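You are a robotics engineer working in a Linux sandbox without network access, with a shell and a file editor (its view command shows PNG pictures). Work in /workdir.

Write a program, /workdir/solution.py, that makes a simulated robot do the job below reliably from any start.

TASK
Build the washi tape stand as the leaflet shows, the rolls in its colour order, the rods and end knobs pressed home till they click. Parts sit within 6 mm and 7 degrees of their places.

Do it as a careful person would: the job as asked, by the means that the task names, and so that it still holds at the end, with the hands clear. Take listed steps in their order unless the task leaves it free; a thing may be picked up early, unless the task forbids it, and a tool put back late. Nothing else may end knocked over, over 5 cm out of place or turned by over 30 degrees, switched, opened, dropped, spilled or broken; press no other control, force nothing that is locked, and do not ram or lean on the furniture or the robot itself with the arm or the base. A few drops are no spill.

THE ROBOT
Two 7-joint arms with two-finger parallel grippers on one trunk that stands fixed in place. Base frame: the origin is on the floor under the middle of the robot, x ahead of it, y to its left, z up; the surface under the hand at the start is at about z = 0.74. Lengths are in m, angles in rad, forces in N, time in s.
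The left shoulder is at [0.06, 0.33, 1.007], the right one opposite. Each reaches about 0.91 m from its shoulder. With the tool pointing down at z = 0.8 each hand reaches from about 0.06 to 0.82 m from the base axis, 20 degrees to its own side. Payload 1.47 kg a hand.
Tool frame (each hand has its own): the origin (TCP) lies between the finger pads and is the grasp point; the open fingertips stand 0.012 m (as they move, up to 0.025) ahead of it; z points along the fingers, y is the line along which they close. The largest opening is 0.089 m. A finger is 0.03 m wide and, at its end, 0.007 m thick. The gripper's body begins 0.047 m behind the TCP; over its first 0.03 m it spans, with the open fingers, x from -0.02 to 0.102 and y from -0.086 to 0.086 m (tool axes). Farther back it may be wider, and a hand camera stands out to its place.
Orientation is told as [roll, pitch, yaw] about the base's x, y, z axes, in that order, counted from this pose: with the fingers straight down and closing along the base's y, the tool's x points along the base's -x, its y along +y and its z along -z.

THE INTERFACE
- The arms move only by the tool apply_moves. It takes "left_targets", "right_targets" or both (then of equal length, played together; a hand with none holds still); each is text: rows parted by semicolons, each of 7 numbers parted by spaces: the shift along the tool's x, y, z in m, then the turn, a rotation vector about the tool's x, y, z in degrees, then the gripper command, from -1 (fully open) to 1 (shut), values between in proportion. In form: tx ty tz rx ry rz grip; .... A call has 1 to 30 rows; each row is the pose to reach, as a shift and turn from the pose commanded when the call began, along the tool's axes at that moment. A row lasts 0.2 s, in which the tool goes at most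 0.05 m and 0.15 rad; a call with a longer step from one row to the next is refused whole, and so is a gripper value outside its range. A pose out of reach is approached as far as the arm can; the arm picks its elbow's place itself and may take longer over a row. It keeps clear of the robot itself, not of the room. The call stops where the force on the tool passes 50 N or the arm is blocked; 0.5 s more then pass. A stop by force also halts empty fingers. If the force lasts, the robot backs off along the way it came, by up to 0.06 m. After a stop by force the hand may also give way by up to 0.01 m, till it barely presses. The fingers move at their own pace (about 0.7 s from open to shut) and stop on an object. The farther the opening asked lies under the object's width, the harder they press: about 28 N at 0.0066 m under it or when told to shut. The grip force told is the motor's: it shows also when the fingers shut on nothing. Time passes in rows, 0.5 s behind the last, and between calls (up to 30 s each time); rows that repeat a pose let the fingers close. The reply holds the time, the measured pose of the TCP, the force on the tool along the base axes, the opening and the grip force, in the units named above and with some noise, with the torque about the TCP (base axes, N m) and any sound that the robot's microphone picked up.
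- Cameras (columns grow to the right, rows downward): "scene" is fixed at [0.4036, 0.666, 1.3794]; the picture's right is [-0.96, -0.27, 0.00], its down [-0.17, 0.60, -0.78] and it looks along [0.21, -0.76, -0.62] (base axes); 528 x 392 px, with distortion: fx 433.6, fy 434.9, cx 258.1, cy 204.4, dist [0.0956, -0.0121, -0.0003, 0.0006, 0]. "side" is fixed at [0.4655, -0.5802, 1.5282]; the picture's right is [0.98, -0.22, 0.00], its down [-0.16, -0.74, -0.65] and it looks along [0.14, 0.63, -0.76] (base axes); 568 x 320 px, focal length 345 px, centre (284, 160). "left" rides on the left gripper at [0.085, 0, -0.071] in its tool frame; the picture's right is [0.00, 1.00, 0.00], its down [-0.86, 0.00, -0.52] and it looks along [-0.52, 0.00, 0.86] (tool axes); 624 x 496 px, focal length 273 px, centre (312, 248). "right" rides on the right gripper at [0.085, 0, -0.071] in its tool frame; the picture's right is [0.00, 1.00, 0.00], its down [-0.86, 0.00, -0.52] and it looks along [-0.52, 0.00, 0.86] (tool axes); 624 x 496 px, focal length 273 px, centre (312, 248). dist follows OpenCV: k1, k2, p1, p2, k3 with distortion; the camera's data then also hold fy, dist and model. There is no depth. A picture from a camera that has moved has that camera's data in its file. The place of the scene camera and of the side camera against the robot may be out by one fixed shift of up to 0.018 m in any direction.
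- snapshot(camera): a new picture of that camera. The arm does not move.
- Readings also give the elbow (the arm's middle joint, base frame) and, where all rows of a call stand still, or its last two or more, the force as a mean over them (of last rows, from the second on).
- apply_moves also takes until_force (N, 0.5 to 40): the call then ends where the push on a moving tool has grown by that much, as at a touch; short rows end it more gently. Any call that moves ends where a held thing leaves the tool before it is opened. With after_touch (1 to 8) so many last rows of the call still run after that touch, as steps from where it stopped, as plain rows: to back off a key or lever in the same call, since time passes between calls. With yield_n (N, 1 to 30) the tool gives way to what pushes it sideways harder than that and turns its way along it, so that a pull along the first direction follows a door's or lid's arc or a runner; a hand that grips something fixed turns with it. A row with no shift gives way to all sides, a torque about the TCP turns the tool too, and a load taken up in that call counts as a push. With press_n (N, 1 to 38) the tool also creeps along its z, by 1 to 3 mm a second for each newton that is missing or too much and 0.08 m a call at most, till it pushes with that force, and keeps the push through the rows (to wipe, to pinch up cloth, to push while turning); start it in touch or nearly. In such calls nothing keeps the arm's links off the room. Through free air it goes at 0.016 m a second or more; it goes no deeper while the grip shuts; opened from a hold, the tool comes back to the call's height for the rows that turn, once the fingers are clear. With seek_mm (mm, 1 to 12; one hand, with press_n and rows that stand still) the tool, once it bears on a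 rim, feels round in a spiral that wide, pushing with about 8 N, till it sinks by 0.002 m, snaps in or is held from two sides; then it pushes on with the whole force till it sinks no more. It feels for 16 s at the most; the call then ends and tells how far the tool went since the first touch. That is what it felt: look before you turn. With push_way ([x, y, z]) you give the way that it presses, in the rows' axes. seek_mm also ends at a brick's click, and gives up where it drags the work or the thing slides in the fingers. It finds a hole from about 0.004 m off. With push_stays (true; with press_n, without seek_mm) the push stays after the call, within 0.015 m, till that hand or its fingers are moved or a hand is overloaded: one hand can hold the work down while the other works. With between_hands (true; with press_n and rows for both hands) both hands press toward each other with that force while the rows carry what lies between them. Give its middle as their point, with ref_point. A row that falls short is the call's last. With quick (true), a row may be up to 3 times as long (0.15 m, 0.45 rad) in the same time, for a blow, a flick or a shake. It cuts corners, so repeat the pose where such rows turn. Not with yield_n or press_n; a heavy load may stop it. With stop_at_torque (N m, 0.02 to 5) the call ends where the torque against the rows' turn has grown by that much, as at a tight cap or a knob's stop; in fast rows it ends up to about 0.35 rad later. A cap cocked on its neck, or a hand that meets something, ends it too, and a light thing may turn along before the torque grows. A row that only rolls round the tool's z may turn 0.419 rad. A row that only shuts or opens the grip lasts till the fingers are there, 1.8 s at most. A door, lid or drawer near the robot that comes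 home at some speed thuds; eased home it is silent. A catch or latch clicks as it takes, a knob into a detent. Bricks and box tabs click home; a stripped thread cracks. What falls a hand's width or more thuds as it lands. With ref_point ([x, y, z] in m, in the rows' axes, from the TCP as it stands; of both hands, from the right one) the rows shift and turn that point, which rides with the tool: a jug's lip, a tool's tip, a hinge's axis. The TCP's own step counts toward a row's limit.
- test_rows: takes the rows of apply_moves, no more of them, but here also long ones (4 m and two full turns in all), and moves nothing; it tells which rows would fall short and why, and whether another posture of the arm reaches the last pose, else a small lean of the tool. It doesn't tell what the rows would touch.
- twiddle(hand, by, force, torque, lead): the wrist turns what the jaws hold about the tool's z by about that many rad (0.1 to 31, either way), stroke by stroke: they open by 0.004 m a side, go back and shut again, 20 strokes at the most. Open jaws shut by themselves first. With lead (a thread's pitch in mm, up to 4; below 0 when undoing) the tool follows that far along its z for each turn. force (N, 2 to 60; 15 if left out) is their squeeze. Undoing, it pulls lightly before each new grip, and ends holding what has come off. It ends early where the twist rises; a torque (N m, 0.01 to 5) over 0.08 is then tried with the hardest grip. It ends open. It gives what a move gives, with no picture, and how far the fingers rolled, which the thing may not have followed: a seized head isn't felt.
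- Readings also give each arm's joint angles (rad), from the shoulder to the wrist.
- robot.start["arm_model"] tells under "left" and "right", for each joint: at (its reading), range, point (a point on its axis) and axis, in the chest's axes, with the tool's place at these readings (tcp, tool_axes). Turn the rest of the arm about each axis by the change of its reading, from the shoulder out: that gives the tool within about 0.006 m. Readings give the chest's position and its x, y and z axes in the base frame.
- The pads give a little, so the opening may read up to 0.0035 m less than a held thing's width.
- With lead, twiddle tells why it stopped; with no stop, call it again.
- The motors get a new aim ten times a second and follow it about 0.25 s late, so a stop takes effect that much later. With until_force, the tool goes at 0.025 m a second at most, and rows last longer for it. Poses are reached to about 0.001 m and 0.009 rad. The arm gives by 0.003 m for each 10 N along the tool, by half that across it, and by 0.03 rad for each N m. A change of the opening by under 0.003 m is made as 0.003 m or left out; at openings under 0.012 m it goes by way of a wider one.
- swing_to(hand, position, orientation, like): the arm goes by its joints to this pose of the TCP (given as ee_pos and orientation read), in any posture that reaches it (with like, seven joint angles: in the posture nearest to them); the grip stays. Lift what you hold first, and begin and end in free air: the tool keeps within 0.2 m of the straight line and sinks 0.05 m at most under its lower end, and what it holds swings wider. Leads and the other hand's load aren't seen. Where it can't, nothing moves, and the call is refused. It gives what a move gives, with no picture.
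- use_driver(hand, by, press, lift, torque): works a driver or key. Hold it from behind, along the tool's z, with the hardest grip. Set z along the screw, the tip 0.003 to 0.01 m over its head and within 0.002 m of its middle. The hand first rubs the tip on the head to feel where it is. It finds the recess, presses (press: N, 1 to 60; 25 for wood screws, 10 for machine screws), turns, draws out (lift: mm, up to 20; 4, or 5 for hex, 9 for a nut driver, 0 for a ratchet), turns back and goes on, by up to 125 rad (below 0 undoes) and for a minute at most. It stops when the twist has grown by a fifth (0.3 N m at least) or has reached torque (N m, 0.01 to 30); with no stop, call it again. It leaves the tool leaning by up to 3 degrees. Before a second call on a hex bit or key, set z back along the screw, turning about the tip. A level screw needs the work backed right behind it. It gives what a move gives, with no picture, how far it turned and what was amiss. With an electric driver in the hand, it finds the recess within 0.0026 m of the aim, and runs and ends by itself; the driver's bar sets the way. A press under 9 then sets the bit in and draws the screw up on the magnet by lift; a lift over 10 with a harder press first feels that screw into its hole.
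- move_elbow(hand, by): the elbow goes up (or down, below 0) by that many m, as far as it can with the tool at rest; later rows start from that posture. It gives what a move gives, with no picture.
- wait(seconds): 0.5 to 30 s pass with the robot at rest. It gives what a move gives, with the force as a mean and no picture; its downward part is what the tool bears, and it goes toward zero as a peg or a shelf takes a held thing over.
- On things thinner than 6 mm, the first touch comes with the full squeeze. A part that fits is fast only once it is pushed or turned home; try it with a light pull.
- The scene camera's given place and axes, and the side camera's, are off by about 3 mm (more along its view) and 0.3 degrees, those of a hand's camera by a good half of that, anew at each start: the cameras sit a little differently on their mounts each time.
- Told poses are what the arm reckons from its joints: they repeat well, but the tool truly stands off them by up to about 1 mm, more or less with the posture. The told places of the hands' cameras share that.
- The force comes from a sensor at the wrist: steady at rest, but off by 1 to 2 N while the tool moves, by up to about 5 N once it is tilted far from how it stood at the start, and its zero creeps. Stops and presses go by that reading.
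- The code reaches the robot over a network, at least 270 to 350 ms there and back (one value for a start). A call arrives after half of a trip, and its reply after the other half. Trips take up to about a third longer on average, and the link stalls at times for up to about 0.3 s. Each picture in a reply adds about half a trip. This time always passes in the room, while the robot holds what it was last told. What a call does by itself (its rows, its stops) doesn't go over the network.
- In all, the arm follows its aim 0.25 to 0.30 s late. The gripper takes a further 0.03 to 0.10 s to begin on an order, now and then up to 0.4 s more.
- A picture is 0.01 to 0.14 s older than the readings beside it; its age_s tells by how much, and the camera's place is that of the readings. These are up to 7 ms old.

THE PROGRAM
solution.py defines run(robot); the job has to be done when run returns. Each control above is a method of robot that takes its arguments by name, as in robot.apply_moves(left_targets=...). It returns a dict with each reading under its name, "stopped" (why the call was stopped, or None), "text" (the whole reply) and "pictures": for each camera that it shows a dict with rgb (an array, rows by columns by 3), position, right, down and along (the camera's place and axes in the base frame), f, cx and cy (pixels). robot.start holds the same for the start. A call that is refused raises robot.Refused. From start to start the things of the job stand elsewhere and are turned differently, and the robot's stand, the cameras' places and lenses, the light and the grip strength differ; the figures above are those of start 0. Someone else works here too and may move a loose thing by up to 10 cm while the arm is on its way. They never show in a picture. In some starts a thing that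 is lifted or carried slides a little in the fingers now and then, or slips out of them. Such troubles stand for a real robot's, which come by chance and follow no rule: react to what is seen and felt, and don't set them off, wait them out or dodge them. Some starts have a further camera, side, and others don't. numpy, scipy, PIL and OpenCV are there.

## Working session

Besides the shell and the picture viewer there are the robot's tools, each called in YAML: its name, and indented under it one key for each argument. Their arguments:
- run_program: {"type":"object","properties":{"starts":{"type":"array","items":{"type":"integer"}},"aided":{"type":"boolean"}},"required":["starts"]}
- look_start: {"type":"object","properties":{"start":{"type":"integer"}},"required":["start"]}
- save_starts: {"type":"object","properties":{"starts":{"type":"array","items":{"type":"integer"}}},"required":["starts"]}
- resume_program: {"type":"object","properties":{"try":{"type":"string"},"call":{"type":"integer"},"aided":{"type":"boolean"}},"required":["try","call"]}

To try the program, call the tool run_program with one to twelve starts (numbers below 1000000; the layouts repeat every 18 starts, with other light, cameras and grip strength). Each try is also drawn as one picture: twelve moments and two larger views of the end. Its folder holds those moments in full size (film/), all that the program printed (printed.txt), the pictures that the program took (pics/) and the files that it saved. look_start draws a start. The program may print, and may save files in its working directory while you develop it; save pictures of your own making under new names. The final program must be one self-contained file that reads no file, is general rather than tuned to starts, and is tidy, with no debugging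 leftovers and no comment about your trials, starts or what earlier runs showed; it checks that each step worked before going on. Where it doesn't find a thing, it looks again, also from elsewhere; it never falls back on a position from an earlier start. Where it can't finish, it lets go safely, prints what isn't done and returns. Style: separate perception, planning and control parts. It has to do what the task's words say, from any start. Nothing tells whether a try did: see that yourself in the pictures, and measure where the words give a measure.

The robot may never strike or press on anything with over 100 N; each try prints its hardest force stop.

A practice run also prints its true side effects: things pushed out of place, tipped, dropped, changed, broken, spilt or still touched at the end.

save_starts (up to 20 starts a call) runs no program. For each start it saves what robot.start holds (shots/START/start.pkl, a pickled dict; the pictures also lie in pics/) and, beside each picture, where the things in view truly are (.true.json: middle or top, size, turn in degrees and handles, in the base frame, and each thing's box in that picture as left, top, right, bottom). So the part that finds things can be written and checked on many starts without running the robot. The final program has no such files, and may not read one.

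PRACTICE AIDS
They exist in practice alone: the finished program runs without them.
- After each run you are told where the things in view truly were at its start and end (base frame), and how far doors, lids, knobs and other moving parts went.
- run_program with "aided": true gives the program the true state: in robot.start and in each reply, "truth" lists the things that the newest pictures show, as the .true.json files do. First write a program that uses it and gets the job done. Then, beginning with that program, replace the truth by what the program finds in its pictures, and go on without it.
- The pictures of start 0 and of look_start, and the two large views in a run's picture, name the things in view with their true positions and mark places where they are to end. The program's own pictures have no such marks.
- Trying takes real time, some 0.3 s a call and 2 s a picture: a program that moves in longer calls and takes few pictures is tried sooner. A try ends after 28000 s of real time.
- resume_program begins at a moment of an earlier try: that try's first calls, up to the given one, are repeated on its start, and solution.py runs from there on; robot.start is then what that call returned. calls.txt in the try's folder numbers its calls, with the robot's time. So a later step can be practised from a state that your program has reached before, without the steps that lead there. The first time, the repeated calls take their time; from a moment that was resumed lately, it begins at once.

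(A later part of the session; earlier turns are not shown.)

```bash
cd /workdir && cat src/h_plan.py
```

```text
# ======================================================================================
# Planning: grasps and seats
# ======================================================================================

@dataclass
class Grasp:
    """The tool's pose in a part's frame, and the part's width there."""
    tool: np.ndarray
    width: float
    cost: float


def corner_grasp(corner, side, z, x, width, cost):
    """The grasp in which the fingertips' corner on the given side (-1 or 1; 0: their middle) lies at a point (mm)."""
    axes = axes_from(z, x)
    reach = fingertip_z(width * MM) * axes[:, 2] + side * 15 * MM * axes[:, 0]
    return Grasp(pose(np.array(corner) * MM - reach, axes), width * MM, cost)


def disc_grasps(foot, radius):
    """From above at 45 degrees: turned over, the hand then looks along the part's axis and stays above the base."""
    return [corner_grasp((0, 0, foot + lift), -1, (1, 0, -1), EZ, 2 * radius, cost) for lift, cost in ((1.8, 0), (4.5, 1))]


def rod_grasps(leans, stations, camera=1):
    """Across the rod; the hand leans toward the pin, and the camera is on the side of the pin unless told otherwise."""
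    return [corner_grasp((-10, 0, station + 12 * np.sign(lean)), camera * np.sign(lean),
                         (-np.cos(lean * DEG), 0, -np.sin(lean * DEG)), camera * EZ, 2 * ROD_RADIUS,
                         abs(lean) / 100 + rank / 6) for lean in leans for rank, station in enumerate(stations)]


def end_grasps(length):
    """A short rod by its two ends, for which the hand may lean far away from what is beside it."""
    return [corner_grasp((-depth, aside, (length + PIN - TENON) / 2), 0, -EX, camera * EY, TENON + length + PIN, 0.5)
            for depth, aside in ((9, 0), (6.5, -9), (6.5, 9)) for camera in (-1, 1)]


def upright_grasps(ways, face=1):
    """Across the width, from the face with the holes or the other; best with the camera toward the foot."""
    return [corner_grasp((0, 6 * face, station), camera * np.sign(lean), (0, face * np.cos(lean * DEG), -np.sin(lean * DEG)),
                         camera * EZ, UPRIGHT_WIDTH, cost + abs(station - 85) / 80)
            for lean, camera, cost in ways for station in (65, 85, 105, 125)]


def all_round(stations):
    return [grasp for camera in (-1, 1) for grasp in rod_grasps((0, -20, 20, -40, 40), stations, camera)]


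# The grasps in which parts can be set into the stand, and further ones that serve to move them about.
GRASPS = {ROLL: disc_grasps(-ROLL_WIDTH / 2, ROLL_RADIUS), KNOB: disc_grasps(0, KNOB_RADIUS),
          UPRIGHT: upright_grasps(((45, -1, 0.0), (30, -1, 0.3), (15, -1, 0.8), (0, 1, 1.5), (12, 1, 1.7))),
          RODS["long rod"]: rod_grasps((0, 15, 28), (50, 66, 36)), RODS["short rod"]: rod_grasps((0, 15, 28), (26, 31))}
SPARE_GRASPS = {ROLL: [corner_grasp((0, 0, 2 - ROLL_WIDTH / 2), 0, -EZ, EX, 2 * ROLL_RADIUS, 0)],
                KNOB: [corner_grasp((0, 0, 2), 0, -EZ, EX, 2 * KNOB_RADIUS, 0)],
                UPRIGHT: upright_grasps([(lean, camera, 0) for lean in (0, -30) for camera in (-1, 1)]),
                RODS["long rod"]: all_round((46, 26, 66)),
                RODS["short rod"]: all_round((24, 14, 34)) + end_grasps(ROD_LENGTH["short rod"])}
FINGERTIPS = corner_grasp((0, 0, 0), -1, (1, 0, -1), EZ, 0, 0)


def equal_poses(thing):
    """The poses that a part may be said to have without moving, as it is round, each with a cost."""
    T = thing.pose
    if thing.shape is UPRIGHT:
        return [(T, 0.0)]
    if thing.shape is ROLL and T[2, 2] < 0:
        T = T @ pose(axes=rot(np.pi * EX))
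    if abs(T[2, 2]) < 0.7:
        T = pose(T[:3, 3], axes_from(T[:3, 2], EZ))
        return [(T @ spin(angle * DEG), abs(angle) / 40) for angle in range(-60, 61, 15)]
    return [(T @ spin(angle), 0.0) for angle in np.arange(24) * 15 * DEG]


def most_like(thing, T):
    """Of the poses that the part may be said to have, the one nearest to T."""
    if thing.shape is UPRIGHT:
        return thing.pose
    axis = thing.pose[:3, 2] * (np.sign(thing.pose[:3, 2] @ T[:3, 2]) if thing.shape is ROLL else 1)
    return pose(thing.pose[:3, 3], axes_from(axis, T[:3, 0]))


@dataclass
class Seat:
    """Where a part goes: its pose in the frame of the part that takes it. It goes in along its own -z.

    It meets its host `depth` short of home. `level` is the height at which the upright has to be held meanwhile.
    """
    part: str
    host: str
    place: np.ndarray
    depth: float
    level: float = None
    snaps: bool = False

    @property
    def nose(self):
        """Where along its z the part's leading end is."""
        return KINDS[self.part].shape.corners[:, 2].min()


def seats():
    """The leaflet's steps in their order."""
    steps = [Seat("upright", "base", pose((0, SLOT_PLACE * MM, (BASE_HEIGHT - SLOT_DEPTH) * MM)), SLOT_DEPTH * MM)]
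    for rod, height in HOLE_HEIGHT.items():
        steps.append(Seat(rod, "upright", pose((0, -8 * MM, height * MM), axes_from(-EY, EZ)), TENON * MM, height * MM, True))
    for rod, colours in (("long rod", LONG_ORDER), ("short rod", SHORT_ORDER)):
        for colour in colours:
            depth = ROLL_WIDTH + (1.5 if colour == colours[-1] else 9)
            place = pose((0, 0, (ROD_LENGTH[rod] - depth + ROLL_WIDTH / 2) * MM)) @ spin(np.pi)
            steps.append(Seat(colour, rod, place, depth * MM))
    for knob, rod in zip(KNOBS, ("short rod", "long rod")):
        place = pose((0, 0, ROD_LENGTH[rod] * MM)) @ spin(np.pi)
        steps.append(Seat(knob, rod, place, PIN * MM, HOLE_HEIGHT[rod] * MM, True))
    return steps


# ======================================================================================
# Planning: room to move
# ======================================================================================

FAR = 40 * MM
LINK_RADIUS = 0.058


@dataclass
class ArmState:
    posture: np.ndarray
    opening: float
    load: Thing = None


@lru_cache(maxsize=None)
def hull_points(shape):
    """Points all over a shape, closer together on its small solids."""
    points = []
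    for solid in shape.solids:
        spacing = np.clip(solid.radius / 4.5, 5 * MM, 16 * MM)
        spread = [solid.corners]
        for triangle in solid.corners[ConvexHull(solid.corners).simplices]:
            n = int(np.ceil(norm(triangle - np.roll(triangle, 1, 0)).max() / spacing))
            spread.append(np.array([(i, j, n - i - j) for i in range(n + 1) for j in range(n + 1 - i)]) @ triangle / n)
        spread = np.vstack(spread)
        keep = np.unique(np.round(spread / spacing), axis=0, return_index=True)[1]
        points += [spread[keep]] + [solid.corners] * (not solid.smooth)
    return np.vstack(points)


def tool_points(opening, load=None):
    points = hull_points(hand_shape(opening))
    return points if load is None else np.vstack([points, apply(load.pose, hull_points(load.shape))])


def link_balls(points, axes):
    """Centres of balls that cover an arm from the middle of the upper arm to the wrist."""
    balls = [points[:, 1] + share * (points[:, 2] - points[:, 1]) for share in (0.65, 0.82, 1.0)]
    balls += [points[:, 3] + side * axes[:, 3] for side in (-0.02, 0.02)]
    forearm = axes[:, 4] * np.sign((axes[:, 4] * (points[:, 3] - points[:, 4])).sum(1, keepdims=True))
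    balls += [points[:, 4] + back * forearm for back in np.arange(1, 7) * 0.05]
    balls += [points[:, 5] + side * axes[:, 5] for side in (-0.025, 0.025)]
    return np.stack(balls, 1)


class Space:
    """What an arm has to keep clear of. It may come as near as it likes to the things named as harmless."""

    def __init__(self, things, balls, harmless=()):
        self.balls, self.solids = balls, []
        for thing in things:
            for solid in thing.shape.solids:
                corners = apply(thing.pose, solid.corners)
                self.solids.append((inverse(thing.pose), solid, corners.min(0), corners.max(0),
                                    thing.shape.margin, thing.name in harmless))

    def clearance(self, points, radius=0.0):
        """The least distance, up to FAR, for each set of points (n x m x 3)."""
        least, reach = np.full(len(points), FAR), FAR + radius
        lowest, highest = points.min(1) - reach, points.max(1) + reach
        for back, solid, low, high, margin, harmless in self.solids:
            sets = np.flatnonzero((highest > low).all(1) & (lowest < high).all(1))
            beyond = np.maximum(np.maximum(low - points[sets], points[sets] - high), 0)
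            row, column = np.nonzero(beyond.max(2, initial=0) < reach)
            distance = solid.distance(apply(back, points[sets[row], column]))
            distance = np.where(distance > 0, np.maximum(distance, norm(beyond[row, column])), distance)
            distance -= radius + margin
            np.minimum.at(least, sets[row], np.where(harmless & (distance > 0.5 * MM), FAR, distance))
        for ball in self.balls:
            sets = np.flatnonzero((highest + LINK_RADIUS > ball).all(1) & (lowest - LINK_RADIUS < ball).all(1))
            least[sets] = np.minimum(least[sets], norm(points[sets] - ball).min(1, initial=1) - LINK_RADIUS - radius)
        return least

    def tool_clearance(self, poses, points):
        poses = np.reshape(poses, (-1, 4, 4))
        return np.concatenate([self.clearance(points @ part[:, :3, :3].transpose(0, 2, 1) + part[:, None, :3, 3])
                               for part in np.array_split(poses, len(poses) // 200 + 1)])


@dataclass
class Option:
    """Poses that the tool is to pass in straight lines; the arm swings to the first."""
    cost: float
    poses: list
    note: object = None
    posture: np.ndarray = None


class Planner:
    def __init__(self, start, scene):
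        self.arms, self.scene = {hand: Arm(start, hand) for hand in HANDS}, scene
        self.random = np.random.default_rng(0)

    def space(self, hand, partner, ignore=(), harmless=()):
        """The room as one arm finds it while the other arm is in the given state."""
        tool, points, axes = self.arms[other(hand)].forward(partner.posture)
        things = [thing for name, thing in self.scene.things.items() if name not in ignore]
        things.append(Thing("hand", hand_shape(partner.opening), tool[0]))
        if partner.load is not None:
            things.append(partner.load.at(tool[0] @ partner.load.pose))
        things += [Thing("table", TABLE, pose((0, 0, TABLE_Z))), Thing("clutter", CLUTTER, self.scene["board"].pose)]
        columns = [arm.points[0] - down * EZ for arm in self.arms.values() for down in (0.02, 0.1, 0.18)]
        return Space(things, np.vstack([link_balls(points, axes)[0], columns]), (*harmless, "clutter"))

    def link_clearance(self, hand, postures, space):
        return space.clearance(link_balls(*self.arms[hand].forward(postures)[1:]), LINK_RADIUS)

    def choose(self, hand, options, space, points, now, least=2.0 * MM):
        """The cheapest option that is clear and within easy reach, with the posture to begin it in; or None."""
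        if not options:
            return None
        poses = np.array([option.poses for option in options])
        clear = space.tool_clearance(poses, points).reshape(len(options), -1).min(1)
        costs = np.array([option.cost for option in options]) + 12 * MM / np.maximum(clear, least)
        near = norm(poses[:, :, :3, 3] - 0.247 * poses[:, :, :3, 2] - self.arms[hand].points[0]).max(1) < 0.72
        order = [index for index in np.argsort(costs) if clear[index] > least and near[index]]
        best = None
        for first in range(0, len(order), 30):
            batch = np.array(order[first:first + 30])
            if best is not None and costs[batch[0]] + 0.5 > best.cost:
                break
            postures, efforts = self.postures(hand, poses[batch], space, now)
            k = (costs[batch] + efforts).argmin()
            if costs[batch[k]] + efforts[k] < (np.inf if best is None else best.cost):
                best = replace(options[batch[k]], cost=costs[batch[k]] + efforts[k], posture=postures[k])
        return best

    def postures(self, hand, paths, space, now, tries=14):
        """For each path of poses, the easiest posture to begin it in and its effort (infinite where there is none)."""
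        arm, paths = self.arms[hand], np.repeat(paths, tries, 0)
        seeds = self.random.uniform((-0.6, -0.7, -0.7, 1.0, -1.8, 0.2, -3), (0.6, 0.7, 0.7, 2.6, 1.8, 1.8, 3), (len(paths), 7))
        reach = paths[:, 0, :3, 3] - arm.points[0]
        seeds[:, 0] += np.arctan2(reach[:, 1], reach[:, 0])
        seeds[::tries] = now
        first, good = arm.solve(paths[:, 0], seeds)
        effort = 0.04 * np.abs(first - now).sum(1) + 0.25 * np.abs(first[:, 2]) + 0.08 * np.abs(first[:, 4])
        strain, q = np.zeros(len(paths)), first
        for step in range(paths.shape[1]):
            before, (q, reached) = q, arm.solve(paths[:, step], q, rounds=12)
            agility, room, clear = arm.agility(q), arm.room(q), self.link_clearance(hand, q, space)
            good &= reached & (np.abs(q - before).max(1) < 0.9) & (agility > 0.035) & (room > 0.15) & (clear > 12 * MM)
            good &= (q[:, 3] < 2.8) & (np.abs(q[:, 1]) < 1.4) & (np.abs(q[:, 2]) < 1.7)
            strain = np.maximum(strain, 0.08 / np.maximum(agility, 0.01) + 2 * np.maximum(0.5 - room, 0) + 1 - clear / FAR)
        effort = np.where(good, effort + strain, np.inf).reshape(-1, tries)
        return first.reshape(-1, tries, 7)[np.arange(len(effort)), effort.argmin(1)], effort.min(1)

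    def route(self, hand, start, goal, space, points):
        """Postures to swing through, the goal last, so that all keeps clear; or None."""
        arm = self.arms[hand]

        def measure(postures):
            tools = arm.forward(postures)[0]
            return tools[:, :3, 3], np.minimum(space.tool_clearance(tools, points), self.link_clearance(hand, postures, space))

        ends, at_ends = measure(np.array([start, goal]))

        def is_clear(postures):
            places, clear = measure(postures)
            return clear >= np.minimum((at_ends - 2 * MM + 0.1 * norm(places[:, None] - ends)).min(1), 28 * MM)

        def is_open(a, b):
            return is_clear(np.linspace(a, b, int(np.abs(a - b) @ (35, 35, 25, 25, 15, 15, 7)) + 3)).all()

        if is_open(start, goal):
            return self.swings(hand, start, goal)
        for spread in (0.15, 0.4, 0.7):
            vias = self.detours(hand, start, goal, spread)
            nodes = np.vstack([start, goal, vias[is_clear(vias)]])
            lengths, checked = norm((nodes[:, None] - nodes) * (2, 2, 1.5, 1.5, 1, 1, 0.5)) + 0.4, set()
            for _ in range(120):
                previous, path = dijkstra(lengths, indices=0, return_predecessors=True)[1], [1]
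                if previous[1] < 0:
                    break
                while path[0] != 0:
                    path.insert(0, previous[path[0]])
                for a, b in zip(path, path[1:]):
                    if (a, b) not in checked and not is_open(nodes[a], nodes[b]):
                        lengths[a, b] = lengths[b, a] = 0
                        break
                    checked.add((a, b))
                else:
                    return [q for a, b in zip(path, path[1:]) for q in self.swings(hand, nodes[a], nodes[b])]
        return None

    def detours(self, hand, start, goal, spread, count=50):
        """Postures above and beside the direct way."""
        arm = self.arms[hand]
        shares = np.concatenate([np.repeat([0, 1], 6), self.random.random(count)])[:, None]
        seeds = start + shares * (goal - start)
        seeds[12:] += spread * self.random.normal(size=(count, 7))
        targets = arm.forward(seeds)[0]
        targets[:, :3, 3] += self.random.uniform((-0.06, -0.04, 0.02), (0.02, 0.04, 0.1 + 0.2 * spread), (len(seeds), 3))
        postures, reached = arm.solve(targets, seeds, margin=0.2)
        return postures[reached & (postures[:, 3] < 2.8) & (arm.agility(postures) > 0.03)]

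    def swings(self, hand, a, b):
        """The way from posture a to b in pieces along which the tool stays near a straight line."""
        places = self.arms[hand].forward(np.linspace(a, b, 15))[0][:, :3, 3]
        bulge = norm(places - np.linspace(places[0], places[-1], 15)).max()
        sag = min(places[0, 2], places[-1, 2]) - places[:, 2].min()
        if bulge < 0.1 and sag < 0.025 and np.abs(a - b)[:6].max() < 1.5 and abs(a[6] - b[6]) < 2.6:
            return [b]
        return self.swings(hand, a, (a + b) / 2) + self.swings(hand, (a + b) / 2, b)


# ======================================================================================
# Planning: manoeuvres
# ======================================================================================

STANDOFF, RELEASE, HOLD_OPENING = 0.07, 0.012, 0.07
SUPPORTS = ("board", "table", "holder")


def backed(tool, distance):
    return shifted(tool, -distance * tool[:3, 2])


def pick_path(tool):
    return [backed(tool, back) for back in (STANDOFF, 0.045, 0.025, 0.01, 0)] + [shifted(tool, up * EZ) for up in (0.02, 0.06)]


def seat_path(seat, goal, load):
    """From the pose that shows both the part and its seat, to the seat, and away again."""
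    tool, out = goal @ inverse(load), goal[:3, 2]
    clear = shifted(tool, (seat.depth + 18 * MM) * out)
    lookout = shifted(clear, {"base": 0.012, "upright": 0.012}.get(seat.host, 0.036) * EZ)
    return [lookout, clear, shifted(tool, seat.depth * out), tool, backed(tool, 0.02), backed(tool, STANDOFF)]


def push_path(thing, turn):
    """From the pose that shows the part's outer end, to that end."""
    out = thing.pose[:3, 2]
    end = pose(apply(thing.pose, thing.shape.corners[:, 2].max() * EZ), axes_from(out, -EZ))
    tool = end @ spin(turn) @ FINGERTIPS.tool
    return [shifted(tool, 0.03 * out + 0.025 * EZ), shifted(tool, 0.02 * out), tool]


def hold_pose(upright, level, tilt):
    """The left hand's grip across the upright from behind, at the height of a hole, with the camera below."""
    axes = axes_from((0, -np.cos(tilt), -np.sin(tilt)), -EZ)
    return upright @ pose((level - 2 * MM) * EZ - 11 * MM * axes[:, 2], axes)


class Manoeuvres:
    """Chooses how a hand is to look, pick, lay down, hold or seat. `states` gives each arm's present state."""

    def __init__(self, planner, states):
        self.planner, self.scene, self.states = planner, planner.scene, states

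    def choose(self, hand, options, openings, partner=None, load=None, ignore=(), harmless=(), least=2.0 * MM):
        space = self.planner.space(hand, partner or self.states(other(hand)), ignore, harmless)
        points = np.vstack([tool_points(opening, load) for opening in openings])
        return self.planner.choose(hand, options, space, points, self.states(hand).posture, least)

    def rest(self, hand):
        """Out of the other hand's way, high on its own side."""
        side, state = (1 if hand == "left" else -1), self.states(hand)
        options = [Option(y / 4, [pose((x, side * y, 1.08), axes_from(-EZ, heading(angle)))])
                   for x in (0.3, 0.36) for y in (0.56, 0.62) for angle in np.arange(8) * np.pi / 4]
        return self.choose(hand, options, [state.opening], load=state.load, least=25 * MM)

    def look(self, hand, point, bearing=0.0, distance=0.3):
        """The camera on a point, from above and looking about along the bearing."""
        mount, options = self.scene.cameras[hand].mount, []
        for slant, veer, roll, extra in product((22, 8, 36), (0, -30, 30, -60, 60), (0, 180, 90, -90), (0, 0.06)):
            along = np.sin(slant * DEG) * heading(bearing + veer * DEG) - np.cos(slant * DEG) * EZ
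            axes = axes_from(along, heading(bearing + (veer + roll + 90) * DEG))
            camera = pose(point - (distance + extra) * along, axes)
            options.append(Option(abs(slant - 22) / 30 + abs(veer) / 60 + 8 * extra, [camera @ inverse(mount)]))
        return self.choose(hand, options, [WIDEST], least=25 * MM)

    def pick(self, hand, thing, grasps, partner=None):
        """A way to take the thing; its note is (the thing's pose as grasped, the grasp, the opening to come in with)."""
        for spare in (14 * MM, 6 * MM):
            plans = []
            for width in sorted({grasp.width for grasp in grasps}):
                options = [Option(cost + grasp.cost, pick_path(T @ grasp.tool), (T, grasp, width + spare))
                           for T, cost in equal_poses(thing) for grasp in grasps if grasp.width == width]
                plans.append(self.choose(hand, options, (width + spare, width), partner, ignore=[thing.name], harmless=SUPPORTS))
            if any(plans):
                return min(filter(None, plans), key=lambda plan: plan.cost)
        return None

    def is_clear(self, hand, poses, opening, ignore=(), harmless=()):
        space = self.planner.space(hand, self.states(other(hand)), ignore, harmless)
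        return space.tool_clearance(poses, tool_points(opening)).min() > 0

    def hold(self, level):
        """The left hand on the upright; the note is the hand's tilt."""
        upright = self.scene["upright"].pose
        options = [Option(abs(tilt - 45) / 30, [backed(hold_pose(upright, level, tilt * DEG), back) for back in (STANDOFF, 0.03, 0)],
                          tilt * DEG) for tilt in (45, 35, 55, 65)]
        return self.choose("left", options, (HOLD_OPENING, UPRIGHT_WIDTH * MM), self.parked("right"), ignore=["upright"],
                           harmless=self.scene.mounted)

    def holding(self, level):
        """The state that the left arm will have while it holds the upright, or None."""
        plan = self.hold(level)
        return plan and ArmState(self.planner.arms["left"].solve(plan.poses[-1], plan.posture)[0][0], UPRIGHT_WIDTH * MM)

    def parked(self, hand):
        """A state in which the arm is in nobody's way."""
        return ArmState(np.array([1.2 if hand == "left" else -1.2, -0.3, 0, 1.5, 0, 1.2, 0]), WIDEST)

    def seat(self, seat, load, width, partner):
        """A way to set the held part into its seat; the note is its turn about its own axis."""
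        place = self.scene[seat.host].pose @ seat.place
        turns = (0,) if seat.host == "base" else (0, -12, 12, -24, 24, -36, 36)
        options = [Option(abs(turn) / 40, seat_path(seat, place @ spin(turn * DEG), load), turn * DEG) for turn in turns]
        return self.choose("right", options, (width, width + RELEASE), partner, ignore=(seat.part, *rolls_before(seat.part)),
                           harmless=(*self.scene.mounted, "hand"))

    def seatable(self, seat, partner):
        """The grasps in which the part can be seated, with the cost of that added to their own."""
        plans = [(grasp, self.seat(seat, inverse(grasp.tool), grasp.width, partner)) for grasp in GRASPS[KINDS[seat.part].shape]]
        return [replace(grasp, cost=grasp.cost + plan.cost) for grasp, plan in plans if plan is not None]

    def push(self, name):
        """A way to bring the shut fingertips to the outer end of a part on the stand; the note is their turn about it."""
        options = [Option(abs(turn) / 40, push_path(self.scene[name], turn * DEG), turn * DEG) for turn in (0, -15, 15, -30, 30)]
        return self.choose("right", options, [0.0], ignore=[name], harmless=(*self.scene.mounted, "hand"))

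    def free_spots(self, name):
        """Places on the board with room all round, away from the stand's rods, those nearest the right arm first."""
        board, stand = self.scene["board"], inverse(self.scene["base"].pose)
        spots = apply(board.pose, grid(np.arange(-0.11, 0.111, 0.02), np.arange(-0.28, 0.281, 0.02), [0]))
        room = np.min([solid.distance(apply(inverse(thing.pose), spots + 10 * MM * EZ))
                       for thing in self.scene.apart_from(name) for solid in thing.shape.solids], 0)
        room -= norm(apply(KINDS[name].stances[0].rest, KINDS[name].shape.corners)[:, :2]).max()
        local = apply(stand, spots)
        costs = 0.02 / np.clip(room, 1e-4, 0.05) + 2 * norm(spots - (0.4, -0.15, BOARD_Z)) + 1.0 * (np.abs(local[:, 0]) < 0.09)
        chosen = []
        for index in np.argsort(costs):
            if room[index] > 8 * MM and all(norm(spots[index] - spot) > 0.035 for spot, _ in chosen):
                chosen.append((spots[index], costs[index]))
        return chosen[:16]

    def lay_down(self, hand, load, width, wanted=lambda thing: True):
        """A way to lay the held part on a free spot where it is as wanted; the note is its pose there."""
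        rest, options = KINDS[load.name].stances[0].rest, []
        for (spot, cost), angle in product(self.free_spots(load.name), np.arange(12) * 30 * DEG):
            T = pose(spot + 1.0 * MM * EZ) @ spin(angle) @ rest
            options.append(Option(cost, pick_path(T @ inverse(load.pose))[::-1], T))
        for _ in range(12):
            plan = self.choose(hand, options, (width, width + RELEASE), ignore=[load.name], harmless=SUPPORTS)
            if plan is None or wanted(load.at(plan.note)):
                return plan
            alike = 0.01 if load.shape is UPRIGHT else np.pi
            options = [option for option in options if gap(option.note, plan.note)[1] > alike
                       or norm(apply(option.note, load.shape.centre) - apply(plan.note, load.shape.centre)) > 0.05]
        return None
```

```bash
cd /workdir && cat src/i_control.py src/j_job.py
```

```text
# ======================================================================================
# Control: the hands
# ======================================================================================

class Setback(Exception):
    """Something did not work out; the step may be tried again."""


class Dropped(Setback):
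    def __init__(self, name, place):
        super().__init__(f"the {name} slipped out of the fingers")
        self.name, self.place = name, place


class Hands:
    """The two arms as the readings tell them, what they hold, and their plain moves."""

    def __init__(self, robot):
        self.robot, self.reading, self.clicks = robot, robot.start, 0
        self.grips = dict.fromkeys(HANDS, -1.0)
        self.loads, self.widths = dict.fromkeys(HANDS), dict.fromkeys(HANDS)
        self.aims = {hand: self.tool(hand) for hand in HANDS}

    def tool(self, hand):
        axes = Rotation.from_euler("xyz", self.reading[hand + "_orientation"]).as_matrix() @ TOOL_DOWN
        return pose(self.reading[hand + "_ee_pos"], axes)

    def place(self, hand):
        return np.array(self.reading[hand + "_ee_pos"])

    def opening(self, hand):
        return self.reading[hand + "_opening"]

    def force(self, hand):
        return np.array(self.reading[hand + "_ft_force"])

    def state(self, hand):
        return ArmState(np.array(self.reading[hand + "_joint angles"]), self.opening(hand), self.loads[hand])

    def call(self, control, aims, **arguments):
        """Works one of the robot's controls, which leaves hands with new aims; tells whether it ran to its end."""
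        try:
            self.reading = getattr(self.robot, control)(**arguments)
        except self.robot.Refused as refusal:
            raise Setback(f"{control} was refused: {refusal}") from None
        self.aims.update({hand: self.tool(hand) for hand in aims} if self.reading["stopped"] else aims)
        self.clicks += "snap" in str(self.reading.get("heard"))
        for hand, load in self.loads.items():
            if load is not None and self.opening(hand) < self.widths[hand] - 6 * MM:
                self.loads[hand] = None
                raise Dropped(load.name, apply(self.tool(hand), load.centre))
        return not self.reading["stopped"]

    def play(self, paths, **options):
        """Plays a row for each pose in the paths of the hands named."""
        def row(hand, T):
            step = inverse(self.aims[hand]) @ T
            return " ".join(f"{value:.5f}" for value in (*step[:3, 3], *rotvec(step[:3, :3]) / DEG, self.grips[hand]))

        rows = {hand + "_targets": "; ".join(row(hand, T) for T in path) for hand, path in paths.items()}
        return self.call("apply_moves", {hand: path[-1] for hand, path in paths.items()}, **rows, **options)

    def nudge(self, shifts):
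        """Shifts the aims of hands."""
        return self.play({hand: [shifted(self.aims[hand], shift)] for hand, shift in shifts.items()})

    def relax(self, way):
        """Takes back the strain with which the two hands press against each other along the way."""
        strains = {hand: ((self.aims[hand][:3, 3] - self.place(hand)) @ way) * way for hand in HANDS}
        self.play({hand: [shifted(self.aims[hand], -k / 5 * strains[hand]) for k in range(1, 6)] for hand in HANDS})

    def move(self, hand, targets, step=0.02, touch=None):
        """Goes in straight lines through the targets, or till it meets `touch` newtons; tells whether it got there."""
        path, guard = [self.aims[hand]], {"until_force": touch} if touch else {}
        for target in targets:
            distance, angle = gap(path[-1], target)
            count = int(max(distance / step, angle / 0.1)) + 1
            path += [blend(path[-1], target, k / count) for k in range(1, count + 1)]
        return all(self.play({hand: path[first:first + 30]}, **guard) for first in range(1, len(path), 30))

    def reach(self, hand, *targets, touch=None):
        """Goes through free air; it is a setback if the hand does not get there."""
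        if not self.move(hand, targets, touch=touch) or gap(self.tool(hand), targets[-1])[0] > 6 * MM:
            raise Setback(f"the {hand} hand was held up on its way")

    def swing(self, hand, tool, posture):
        with warnings.catch_warnings():
            warnings.simplefilter("ignore")
            orientation = Rotation.from_matrix(tool[:3, :3] @ TOOL_DOWN).as_euler("xyz")
        if not self.call("swing_to", {hand: tool}, hand=hand, position=tool[:3, 3].tolist(),
                         orientation=orientation.tolist(), like=posture.tolist()):
            raise Setback(f"the {hand} arm was stopped: {self.reading['stopped']}")

    def open_to(self, hand, opening):
        """Sets the fingers, and lets go of what they hold."""
        self.loads[hand], self.grips[hand] = None, float(np.clip(1 - 2 * opening / WIDEST, -1, 1))
        self.play({hand: [self.aims[hand]]})

    def shut_on(self, hand, width):
        """Tells whether the fingers came to rest on something of that width."""
        self.open_to(hand, 0.0)
        self.widths[hand] = width
        return abs(self.opening(hand) - width) < 4 * MM

    def shot(self, hand):
        self.call("wait", {}, seconds=0.5)
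        screens = [Thing("hand", hand_shape(self.opening(each), whole=each != hand), self.tool(each)) for each in HANDS]
        screens += [load.at(self.tool(each) @ load.pose) for each, load in self.loads.items() if load is not None]
        return Shot(hand, self.robot.snapshot(camera=hand)["pictures"][hand], self.tool(hand), screens)


# ======================================================================================
# Control: skills
# ======================================================================================

PRESS_FORCE = 33.0
SEARCH = [np.zeros(3)] * 2 + [*circle(1.2 * MM, count=4), *circle(2.2 * MM, count=6)]


class Skills:
    """Looking, taking, laying down, holding the upright, and setting parts in. Each checks its own outcome."""

    def __init__(self, hands, scene, planner):
        self.hands, self.scene, self.planner = hands, scene, planner
        self.manoeuvres = Manoeuvres(planner, hands.state)
        self.held_level = None

    def look(self, hand):
        return self.scene.view(self.hands.shot(hand))

    def travel(self, hand, plan):
        """Swings the arm to where the plan begins."""
        if plan is None:
            raise Setback(f"the {hand} hand has no room")
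        state = self.hands.state(hand)
        space = self.planner.space(hand, self.hands.state(other(hand)))
        way = self.planner.route(hand, state.posture, plan.posture, space, tool_points(state.opening, state.load))
        if way is None:
            raise Setback(f"the {hand} arm has no clear way")
        for posture in way:
            self.hands.swing(hand, self.planner.arms[hand].forward(posture)[0][0], posture)

    def rest(self, hand):
        if hand == "left":
            self.let_go()
        if abs(self.hands.place(hand)[1]) < 0.55 or self.hands.place(hand)[2] < 1.05:
            self.travel(hand, self.manoeuvres.rest(hand))

    def look_at(self, hand, point, bearing=0.0):
        """A view of the point from above, or None if the arm has no room for it."""
        plan = self.manoeuvres.look(hand, point, bearing)
        if plan is None:
            return None
        self.travel(hand, plan)
        return self.look(hand)

    def release(self, hand):
        """Opens the fingers a little and draws them back."""
        self.hands.open_to(hand, self.hands.opening(hand) + RELEASE)
        self.hands.move(hand, [backed(self.hands.aims[hand], STANDOFF)], step=0.012)

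    def take(self, hand, name, plan):
        """Picks a part up as planned, after a last look. Tells False if that look calls for another plan."""
        planned, grasp, opening = plan.note
        self.hands.open_to(hand, opening)
        self.travel(hand, plan)
        view = self.look(hand)
        if not self.scene.find(name, [view]):
            del self.scene.things[name]
            return False
        self.scene.review([view], near=self.scene[name].centre, spare=[name])
        tool = most_like(self.scene[name], planned) @ grasp.tool
        path = pick_path(tool)
        distance, angle = gap(path[0], plan.poses[0])
        if distance > 0.015 or angle > 12 * DEG or not self.manoeuvres.is_clear(hand, path, opening, [name]):
            return False
        if not self.hands.move(hand, [path[1], tool], step=5 * MM, touch=6):
            if gap(self.hands.tool(hand), tool)[0] > 3.5 * MM:
                self.hands.move(hand, [path[0]])
                raise Setback("the fingers met something on their way down")
            self.hands.nudge({hand: 1.2 * MM * EZ})
        if not self.hands.shut_on(hand, grasp.width):
            self.hands.open_to(hand, opening)
            self.hands.move(hand, [path[0]])
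            raise Setback("the fingers did not close on it")
        self.hands.loads[hand] = self.scene.things.pop(name).at(inverse(grasp.tool))
        self.hands.move(hand, path[-2:], step=0.012)
        return True

    def see_load(self, hand):
        """Finds how the part sits in the fingers; gives the view."""
        view = self.look(hand)
        load = measure_load(self.hands.loads[hand], self.hands.tool(hand), view)
        if load is not None:
            self.hands.loads[hand] = load
        return view

    def lay_down(self, hand, wanted=lambda thing: True):
        """Lays the held part on a free spot of the board."""
        self.see_load(hand)
        load = self.hands.loads[hand]
        plan = self.manoeuvres.lay_down(hand, load, self.hands.widths[hand], wanted)
        self.travel(hand, plan)
        self.hands.reach(hand, plan.poses[1])
        self.hands.move(hand, [shifted(plan.poses[2], -1.5 * MM * EZ)], step=3 * MM, touch=4)
        self.scene.put(load.at(plan.note))
        self.release(hand)

    def hold(self, level):
        """Steadies the upright with the left hand at the given height."""
        if self.held_level == level:
            return
        self.let_go()
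        self.hands.open_to("left", HOLD_OPENING)
        plan = self.manoeuvres.hold(level)
        self.travel("left", plan)
        if not self.scene.measure_stand(self.look("left")):
            raise Setback("the stand is not where it was")
        tool = hold_pose(self.scene["upright"].pose, level, plan.note)
        self.held_level = 0.0
        self.hands.reach("left", backed(tool, 0.05), tool, touch=6)
        if not self.hands.shut_on("left", UPRIGHT_WIDTH * MM):
            raise Setback("the left hand did not close on the upright")
        self.held_level = level

    def let_go(self):
        if self.held_level is not None:
            self.held_level = None
            self.hands.open_to("left", HOLD_OPENING)
            self.hands.move("left", [backed(self.hands.aims["left"], STANDOFF)], step=0.012)

    def line_up(self, seat):
        """Brings the held part before its seat, with both in sight; gives the pose that the part is to reach."""
        for _ in range(3):
            goal = self.scene.measure_seat(seat, self.see_load("right"))
            if goal is None:
                raise Setback("the seat does not show")
            load = self.hands.loads["right"]
            if seat.host != "base":
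                goal = most_like(load.at(goal), self.hands.tool("right") @ load.pose)
            lookout = seat_path(seat, goal, load.pose)[0]
            distance, angle = gap(self.hands.tool("right"), lookout)
            if distance < 8 * MM and angle < 7 * DEG:
                return goal
            if distance > 0.02 or angle > 10 * DEG:
                self.travel("right", self.manoeuvres.seat(seat, load.pose, self.hands.widths["right"], self.hands.state("left")))
            else:
                self.hands.reach("right", lookout)
        raise Setback("the part does not line up with its seat")

    def advance(self, goal, target, touch):
        """Moves the right hand on to the target till it meets resistance; tells how far its load is short of the goal."""
        anchor = self.hands.place("left")
        self.hands.move("right", [target], step=2 * MM, touch=touch)
        nose = (self.hands.tool("right") @ self.hands.loads["right"].pose)[:3, 3]
        return (nose - goal[:3, 3] - (self.hands.place("left") - anchor)) @ goal[:3, 2]

    def enter(self, seat):
        """Feels the held part into its seat as far as it goes lightly; gives the way in."""
        for offset in SEARCH:
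            goal = self.line_up(seat)
            goal, load = goal @ pose(offset), self.hands.loads["right"]
            lookout, clear, mouth, home = seat_path(seat, goal, load.pose)[:4]
            out, rolling = goal[:3, 2], load.shape is ROLL
            before = shifted(mouth, 4 * MM * out)
            self.hands.reach("right", clear, before)
            short = self.advance(goal, shifted(home, (0 if rolling else -3 * MM) * out), 7 if rolling else 9)
            if short < (seat.depth / 2 if seat.snaps else 4 * MM):
                return -out
            self.hands.move("right", [clear, lookout], step=0.01)
        raise Setback("it does not go in")

    def press(self, way, travel):
        """Presses with the right hand against the left, which keeps the stand in its place; tells whether it clicked."""
        hands, clicks = self.hands, self.hands.clicks
        start, zero = {hand: hands.place(hand) for hand in HANDS}, hands.force("right")
        for _ in range(28):
            gone = {hand: (hands.place(hand) - start[hand]) @ way for hand in HANDS}
            if hands.clicks > clicks or (zero - hands.force("right")) @ way > PRESS_FORCE or gone["right"] - gone["left"] > travel:
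                break
            if not hands.nudge({"right": 2 * MM * way, "left": -np.clip(gone["left"] + 1.5 * MM, 0, 3 * MM) * way}):
                break
        hands.relax(way)
        return hands.clicks > clicks

    def push_home(self, seat):
        """Presses a part that sticks in its seat with the shut fingertips; tells whether it clicked."""
        self.hands.open_to("right", 0.0)
        plan = self.manoeuvres.push(seat.part)
        self.travel("right", plan)
        goal = self.scene.measure_seat(seat, self.look("right"))
        if goal is None:
            raise Setback("the seat does not show")
        lookout, clear, end = push_path(self.scene[seat.part].at(goal), plan.note)
        self.hands.reach("right", clear)
        self.hands.move("right", [shifted(end, -4 * MM * goal[:3, 2])], step=2 * MM, touch=5)
        clicked = self.press(-goal[:3, 2], seat.depth + 2 * MM)
        self.hands.move("right", [clear, lookout], step=0.01)
        return clicked


# ======================================================================================
# The job
# ======================================================================================

ATTEMPTS = 8
OVERVIEW_HEIGHT = 1.13


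class GiveUp(Exception):
    """The job cannot be finished."""


class Job:
    def __init__(self, robot):
        self.hands = Hands(robot)
        cameras = {hand: Camera(robot.start["pictures"][hand], self.hands.tool(hand)) for hand in HANDS}
        self.scene = Scene(cameras)
        self.skills = Skills(self.hands, self.scene, Planner(robot.start, self.scene))
        self.manoeuvres = self.skills.manoeuvres
        self.steps = seats()

    def overview(self):
        """Looks down from high above, from further places if need be, till the fixtures are found; gives the views."""
        shots = []
        for places in (((0.32, 0.2, -0.15), (0.55, 0.2, -0.15)), ((0.43, 0.4, -0.35),), ((0.65, 0.3, -0.1),)):
            for x, *ys in places:
                for hand, y in zip(HANDS, ys):
                    self.hands.move(hand, [pose((x, y, OVERVIEW_HEIGHT), TOOL_DOWN)], step=0.035)
                shots += [self.hands.shot(hand) for hand in HANDS]
            for hand, camera in self.scene.cameras.items():
                camera.calibrate([shot for shot in shots if shot.hand == hand])
            if self.scene.take_in_fixtures(shots):
                return [self.scene.view(shot) for shot in shots]
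        raise GiveUp("the board, the base, the holder and the leaflet were not all found")

    def sweep(self, bearing=0.0):
        """Closer views of the whole board, each hand taking its own side."""
        views = []
        for hand, sides in (("left", (0.08, 0.27)), ("right", (-0.31, -0.1))):
            self.skills.rest(other(hand))
            views += [self.skills.look_at(hand, self.scene["board"].centre + side * EY, bearing) for side in sides]
        return [view for view in views if view is not None]

    def survey(self):
        views = self.overview() + self.sweep()
        for name in ("leaflet", "base", "holder", *LOOSE_PARTS):
            self.scene.find(name, views)

    def search(self, name, around=None):
        """Looks for a part: round the place where it was lost, then all over the board from one side after another."""
        if around is not None:
            for bearing in (0, 90 * DEG):
                view = self.skills.look_at("right", np.append(around[:2], BOARD_Z), bearing)
                if view is not None and self.scene.find(name, [view], TRUSTED + 0.1):
                    return
        for bearing in (0, 70 * DEG, -70 * DEG):
            views = self.sweep(bearing)
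            self.scene.review(views, spare=[name])
            if self.scene.find(name, views):
                return
        raise GiveUp(f"the {name} was not found")

    def partner(self, level):
        """The left arm as it will be while a part is set in."""
        if level is None or level == self.skills.held_level:
            return self.hands.state("left") if level else self.manoeuvres.parked("left")
        return self.manoeuvres.holding(level) or self.manoeuvres.parked("left")

    def fetch(self, seat, level):
        """Gets the part into the right hand, in a grasp in which it can be seated."""
        name = seat.part
        grasps = self.manoeuvres.seatable(seat, self.partner(level))
        if not grasps:
            raise Setback("its seat is out of reach")
        for _ in range(6):
            if name not in self.scene.things:
                self.search(name)
            plan = self.manoeuvres.pick("right", self.scene[name], grasps)
            if plan is None or plan.cost > 6:
                alone = self.manoeuvres.pick("right", self.scene[name], grasps, self.manoeuvres.parked("left"))
                if alone is not None and (plan is None or alone.cost < plan.cost - 1.5):
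                    self.skills.rest("left")
                    plan = self.manoeuvres.pick("right", self.scene[name], grasps)
            if plan is None:
                self.relay(name, grasps)
            elif self.skills.take("right", name, plan):
                return
        raise Setback("it could not be taken")

    def relay(self, name, grasps):
        """Moves a part, in any grasp and with either hand, to where the right hand can take it in one of the grasps."""
        thing, parked = self.scene[name], self.manoeuvres.parked
        anyhow = GRASPS[thing.shape] + SPARE_GRASPS[thing.shape]
        plans = {hand: self.manoeuvres.pick(hand, thing, anyhow, parked(other(hand))) for hand in HANDS}
        if not any(plans.values()):
            raise Setback("there is no room for the fingers round it")
        hand = min(filter(plans.get, HANDS), key=lambda hand: plans[hand].cost)
        self.skills.let_go()
        self.skills.rest(other(hand))
        if self.skills.take(hand, name, plans[hand]):
            self.skills.lay_down(hand, lambda laid: self.manoeuvres.pick("right", laid, grasps, parked("left")) is not None)
            self.skills.rest("left")

    def mount(self, seat):
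        """One step of the leaflet."""
        level = seat.level or (None if seat.host == "base" else self.skills.held_level or HOLE_HEIGHT["short rod"] * MM)
        if self.hands.loads["right"] is None:
            self.fetch(seat, level)
        load, width = self.hands.loads["right"], self.hands.widths["right"]
        self.skills.travel("right", self.manoeuvres.seat(seat, load.pose, width, self.partner(level)))
        if level is not None:
            self.skills.hold(level)
        clicks = self.hands.clicks
        way = self.skills.enter(seat)
        if seat.snaps and self.hands.clicks == clicks:
            self.skills.press(way, seat.depth / 2 + 3 * MM)
        self.scene.mount(seat)
        self.skills.release("right")
        for _ in range(2):
            if seat.snaps and self.hands.clicks == clicks:
                self.skills.push_home(seat)
        if seat.snaps and self.hands.clicks == clicks:
            raise GiveUp(f"the {seat.part} did not click")
        if not seat.snaps and not self.scene.shows_mounted(seat.part, self.skills.look("right")):
            del self.scene.mounted[seat.part], self.scene.things[seat.part]
            raise Setback("it does not show on the stand")

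    def build(self):
        self.survey()
        while self.steps:
            seat, lost = self.steps[0], None
            for _ in range(ATTEMPTS):
                try:
                    if lost is not None:
                        lost, dropped = None, lost
                        self.search(dropped.name, dropped.place)
                    self.mount(seat)
                    break
                except Setback as setback:
                    print(f"{seat.part}: {setback}")
                    lost = setback if isinstance(setback, Dropped) else None
            else:
                raise GiveUp(f"the {seat.part} could not be put in its place")
            self.steps.pop(0)

    def leave(self):
        """Lays down what is still held, lets go of the stand and takes both hands away."""
        for hand in reversed(HANDS):
            try:
                if self.hands.loads[hand] is not None:
                    self.skills.lay_down(hand)
                if "board" in self.scene.things:
                    self.skills.rest(hand)
            except Setback as setback:
                print(f"While leaving: {setback}")


def run(robot):
    job = Job(robot)
    try:
        job.build()
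    except (GiveUp, Setback) as reason:
        print(f"Stopped: {reason}. Not done: {', '.join(seat.part for seat in job.steps)}.")
    else:
        print("The stand is built.")
    job.leave()
```

run_program:
  starts: [7,9,10,5]
  aided: true

```text
start 7: the program ran to its end; ended at 289 s after 148 calls; force stops 0; side effects: none; picture: runs/023_start7/film.png
truly, at the start (base frame, m): upright middle [0.405, 0.001, 0.757], turned -90.0 degrees; washi roll middle [0.53, -0.367, 0.747], turned 66.0 degrees; washi roll middle [0.479, 0.116, 0.756], turned 1.0 degrees; washi roll middle [0.533, -0.269, 0.756], turned 50.0 degrees; washi roll middle [0.58, -0.135, 0.756], turned 90.0 degrees; washi roll middle [0.399, -0.124, 0.756], turned -3.0 degrees; washi roll middle [0.504, 0.189, 0.756], turned 165.0 degrees; washi roll middle [0.644, -0.256, 0.755], turned -46.0 degrees; washi roll middle [0.421, -0.342, 0.753], turned 116.0 degrees; washi roll middle [0.327, -0.11, 0.753], turned -161.0 degrees; long rod middle [0.58, 0.25, 0.809], turned 90.0 degrees; end knob middle [0.418, 0.225, 0.757], turned -133.0 degrees; short rod middle [0.342, 0.168, 0.761], turned -47.0 degrees; end knob middle [0.404, 0.134, 0.757], turned -105.0 degrees; stand base middle [0.55, 0.0, 0.764], turned -90.0 degrees; project board middle [0.49, 0.0, 0.752], turned -90.0 degrees
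truly, at the end (base frame, m): upright middle [0.551, 0.055, 0.832], turned 90.0 degrees; washi roll middle [0.551, -0.032, 0.814], turned -4.0 degrees; washi roll middle [0.479, 0.117, 0.756], turned 1.0 degrees; washi roll middle [0.533, -0.268, 0.756], turned 50.0 degrees; washi roll middle [0.58, -0.134, 0.756], turned 90.0 degrees; washi roll middle [0.399, -0.123, 0.756], turned -3.0 degrees; washi roll middle [0.504, 0.19, 0.756], turned 165.0 degrees; washi roll middle [0.645, -0.255, 0.755], turned -46.0 degrees; washi roll middle [0.421, -0.342, 0.753], turned 116.0 degrees; washi roll middle [0.327, -0.11, 0.753], turned -161.0 degrees; long rod middle [0.551, 0.002, 0.815], turned 0.0 degrees; end knob middle [0.418, 0.226, 0.757], turned -133.0 degrees; short rod middle [0.551, 0.024, 0.881], turned -175.0 degrees; end knob middle [0.404, 0.135, 0.757], turned -105.0 degrees; dabber middle [0.595, -0.555, 0.774], turned 90.0 degrees
The stand is built.
calls 148 shots 24 time 289.3 cpu 39

start 9: the program ran to its end; ended at 225 s after 104 calls; force stops 0; side effects: none; picture: runs/023_start9/film.png
truly, at the start (base frame, m): upright middle [0.293, 0.06, 0.757], turned -170.0 degrees; washi roll middle [0.394, -0.282, 0.747], turned -92.0 degrees; washi roll middle [0.414, 0.256, 0.756], turned -105.0 degrees; washi roll middle [0.423, -0.21, 0.756], turned 106.0 degrees; washi roll middle [0.376, -0.114, 0.756], turned -110.0 degrees; washi roll middle [0.261, 0.16, 0.756], turned 22.0 degrees; washi roll middle [0.42, 0.327, 0.756], turned 62.0 degrees; washi roll middle [0.266, -0.188, 0.756], turned 15.0 degrees; washi roll middle [0.3, -0.063, 0.756], turned -16.0 degrees; washi roll middle [0.342, -0.213, 0.756],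 turned -104.0 degrees; long rod middle [0.48, 0.35, 0.809], turned 90.0 degrees; end knob middle [0.317, 0.355, 0.757], turned 65.0 degrees; short rod middle [0.305, 0.282, 0.761], turned -10.0 degrees; end knob middle [0.297, 0.23, 0.757], turned 74.0 degrees; stand base middle [0.45, 0.1, 0.764], turned -90.0 degrees; project board middle [0.39, 0.1, 0.752], turned -90.0 degrees
truly, at the end (base frame, m): upright middle [0.451, 0.149, 0.832], turned 90.0 degrees; washi roll middle [0.394, -0.282, 0.747], turned -92.0 degrees; washi roll middle [0.414, 0.256, 0.756], turned -105.0 degrees; washi roll middle [0.423, -0.21, 0.756], turned 106.0 degrees; washi roll middle [0.376, -0.114, 0.756], turned -110.0 degrees; washi roll middle [0.261, 0.16, 0.756], turned 22.0 degrees; washi roll middle [0.42, 0.327, 0.756], turned 62.0 degrees; washi roll middle [0.266, -0.188, 0.756], turned 15.0 degrees; washi roll middle [0.3, -0.063, 0.756], turned -16.0 degrees; washi roll middle [0.342, -0.213, 0.756], turned -104.0 degrees; long rod middle [0.451, 0.097, 0.815], turned 0.0 degrees; end knob middle [0.317, 0.355, 0.757], turned 65.0 degrees; short rod middle [0.306, 0.29, 0.761], turned 80.0 degrees; end knob middle [0.297, 0.23, 0.757], turned 74.0 degrees; dabber middle [0.495, -0.455, 0.774], turned 90.0 degrees; paint middle [0.57, -0.505, 0.765], turned -90.0 degrees
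long rod: swing_to was refused: it found no way there; nothing moved
long rod: swing_to was refused: it found no way there; nothing moved
short rod: swing_to was refused: it found no way there; nothing moved
short rod: swing_to was refused: it found no way there; nothing moved
short rod: swing_to was refused: it found no way there; nothing moved
short rod: swing_to was refused: it found no way there; nothing moved
short rod: swing_to was refused: it found no way there; nothing moved
short rod: swing_to was refused: it found no way there; nothing moved
short rod: swing_to was refused: it found no way there; nothing moved
short rod: swing_to was refused: it found no way there; nothing moved
Stopped: the short rod could not be put in its place. Not done: short rod, red.
calls 94 shots 14 time 224.5 cpu 59

start 10: the program ran to its end; ended at 218 s after 89 calls; force stops 0; side effects: none; picture: runs/023_start10/film.png
truly, at the start (base frame, m): upright middle [0.305, 0.001, 0.757], turned -90.0 degrees; washi roll middle [0.507, -0.335, 0.755], turned -162.0 degrees; washi roll middle [0.432, 0.126, 0.756], turned 145.0 degrees; washi roll middle [0.414, -0.274, 0.756], turned 1.0 degrees; washi roll middle [0.48, -0.135, 0.756], turned 90.0 degrees; washi roll middle [0.27, -0.13, 0.756], turned -98.0 degrees; washi roll middle [0.38, 0.21, 0.756], turned 10.0 degrees; washi roll middle [0.527, -0.217, 0.756], turned -166.0 degrees; washi roll middle [0.396, -0.14, 0.756], turned -30.0 degrees; washi roll middle [0.307, -0.329, 0.756], turned 141.0 degrees; long rod middle [0.48, 0.25, 0.809], turned 90.0 degrees; end knob middle [0.295, 0.23, 0.757], turned 90.0 degrees; short rod middle [0.53, 0.076, 0.761], turned 75.0 degrees; end knob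 middle [0.295, 0.155, 0.757], turned 90.0 degrees; stand base middle [0.45, 0.0, 0.764], turned -90.0 degrees; project board middle [0.39, 0.0, 0.752], turned -90.0 degrees
truly, at the end (base frame, m): upright middle [0.451, 0.049, 0.832], turned 90.0 degrees; washi roll middle [0.507, -0.335, 0.755], turned -162.0 degrees; washi roll middle [0.432, 0.126, 0.756], turned 145.0 degrees; washi roll middle [0.414, -0.274, 0.756], turned 1.0 degrees; washi roll middle [0.48, -0.135, 0.756], turned 90.0 degrees; washi roll middle [0.27, -0.13, 0.756], turned -98.0 degrees; washi roll middle [0.38, 0.21, 0.756], turned 10.0 degrees; washi roll middle [0.527, -0.217, 0.756], turned -166.0 degrees; washi roll middle [0.396, -0.14, 0.756], turned -30.0 degrees; washi roll middle [0.307, -0.329, 0.756], turned 141.0 degrees; long rod middle [0.45, -0.004, 0.815], turned 0.0 degrees; end knob middle [0.295, 0.23, 0.757], turned 90.0 degrees; short rod middle [0.522, 0.076, 0.761], turned -177.0 degrees; end knob middle [0.295, 0.155, 0.757], turned 90.0 degrees; dabber middle [0.495, -0.555, 0.774], turned 90.0 degrees; paint middle [0.57, -0.605, 0.765], turned -90.0 degrees
short rod: there is no room for the fingers round it
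short rod: there is no room for the fingers round it
short rod: there is no room for the fingers round it
short rod: there is no room for the fingers round it
short rod: there is no room for the fingers round it
short rod: there is no room for the fingers round it
short rod: there is no room for the fingers round it
short rod: there is no room for the fingers round it
Stopped: the short rod could not be put in its place. Not done: short rod, red.
calls 89 shots 15 time 217.7 cpu 312

start 5: the program ran to its end; ended at 268 s after 131 calls; force stops 0; side effects: none; picture: runs/023_start5/film.png
truly, at the start (base frame, m): upright middle [0.498, 0.014, 0.757], turned 100.0 degrees; washi roll middle [0.662, -0.294, 0.753], turned 178.0 degrees; washi roll middle [0.565, 0.182, 0.756], turned -93.0 degrees; washi roll middle [0.543, -0.352, 0.747], turned -31.0 degrees; washi roll middle [0.633, 0.175, 0.756], turned 1.0 degrees; washi roll middle [0.463, -0.288, 0.754], turned 73.0 degrees; washi roll middle [0.511, 0.291, 0.756], turned -89.0 degrees; washi roll middle [0.668, -0.156, 0.756], turned 44.0 degrees; washi roll middle [0.583, -0.152, 0.756], turned -139.0 degrees; washi roll middle [0.409, -0.074, 0.756], turned -108.0 degrees; long rod middle [0.63, 0.3, 0.809], turned 90.0 degrees; end knob middle [0.45, 0.237, 0.757], turned -55.0 degrees; short rod middle [0.378, 0.086, 0.758], turned -147.0 degrees; end knob middle [0.46, 0.171, 0.757], turned 65.0 degrees; project board middle [0.54, 0.05, 0.752], turned -90.0 degrees; stand base middle [0.6, 0.05, 0.764], turned -90.0 degrees
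truly, at the end (base frame, m): upright middle [0.601, 0.099, 0.832], turned 90.0 degrees; washi roll middle [0.601, 0.015, 0.814], turned -179.0 degrees; washi roll middle [0.565, 0.182, 0.756], turned -93.0 degrees; washi roll middle [0.543, -0.352, 0.747], turned -31.0 degrees; washi roll middle [0.633, 0.175, 0.756], turned 1.0 degrees; washi roll middle [0.463, -0.289, 0.754], turned 73.0 degrees; washi roll middle [0.511, 0.291, 0.756], turned -89.0 degrees; washi roll middle [0.668, -0.156, 0.756], turned 44.0 degrees; washi roll middle [0.583, -0.152, 0.756], turned -139.0 degrees; washi roll middle [0.409, -0.074, 0.756], turned -108.0 degrees; long rod middle [0.601, 0.046, 0.815], turned 1.0 degrees; end knob middle [0.45, 0.237, 0.757], turned -55.0 degrees; short rod middle [0.601, 0.068, 0.881], turned -176.0 degrees; end knob middle [0.46, 0.171, 0.757], turned 65.0 degrees
The stand is built.
calls 131 shots 20 time 267.8 cpu 46
```

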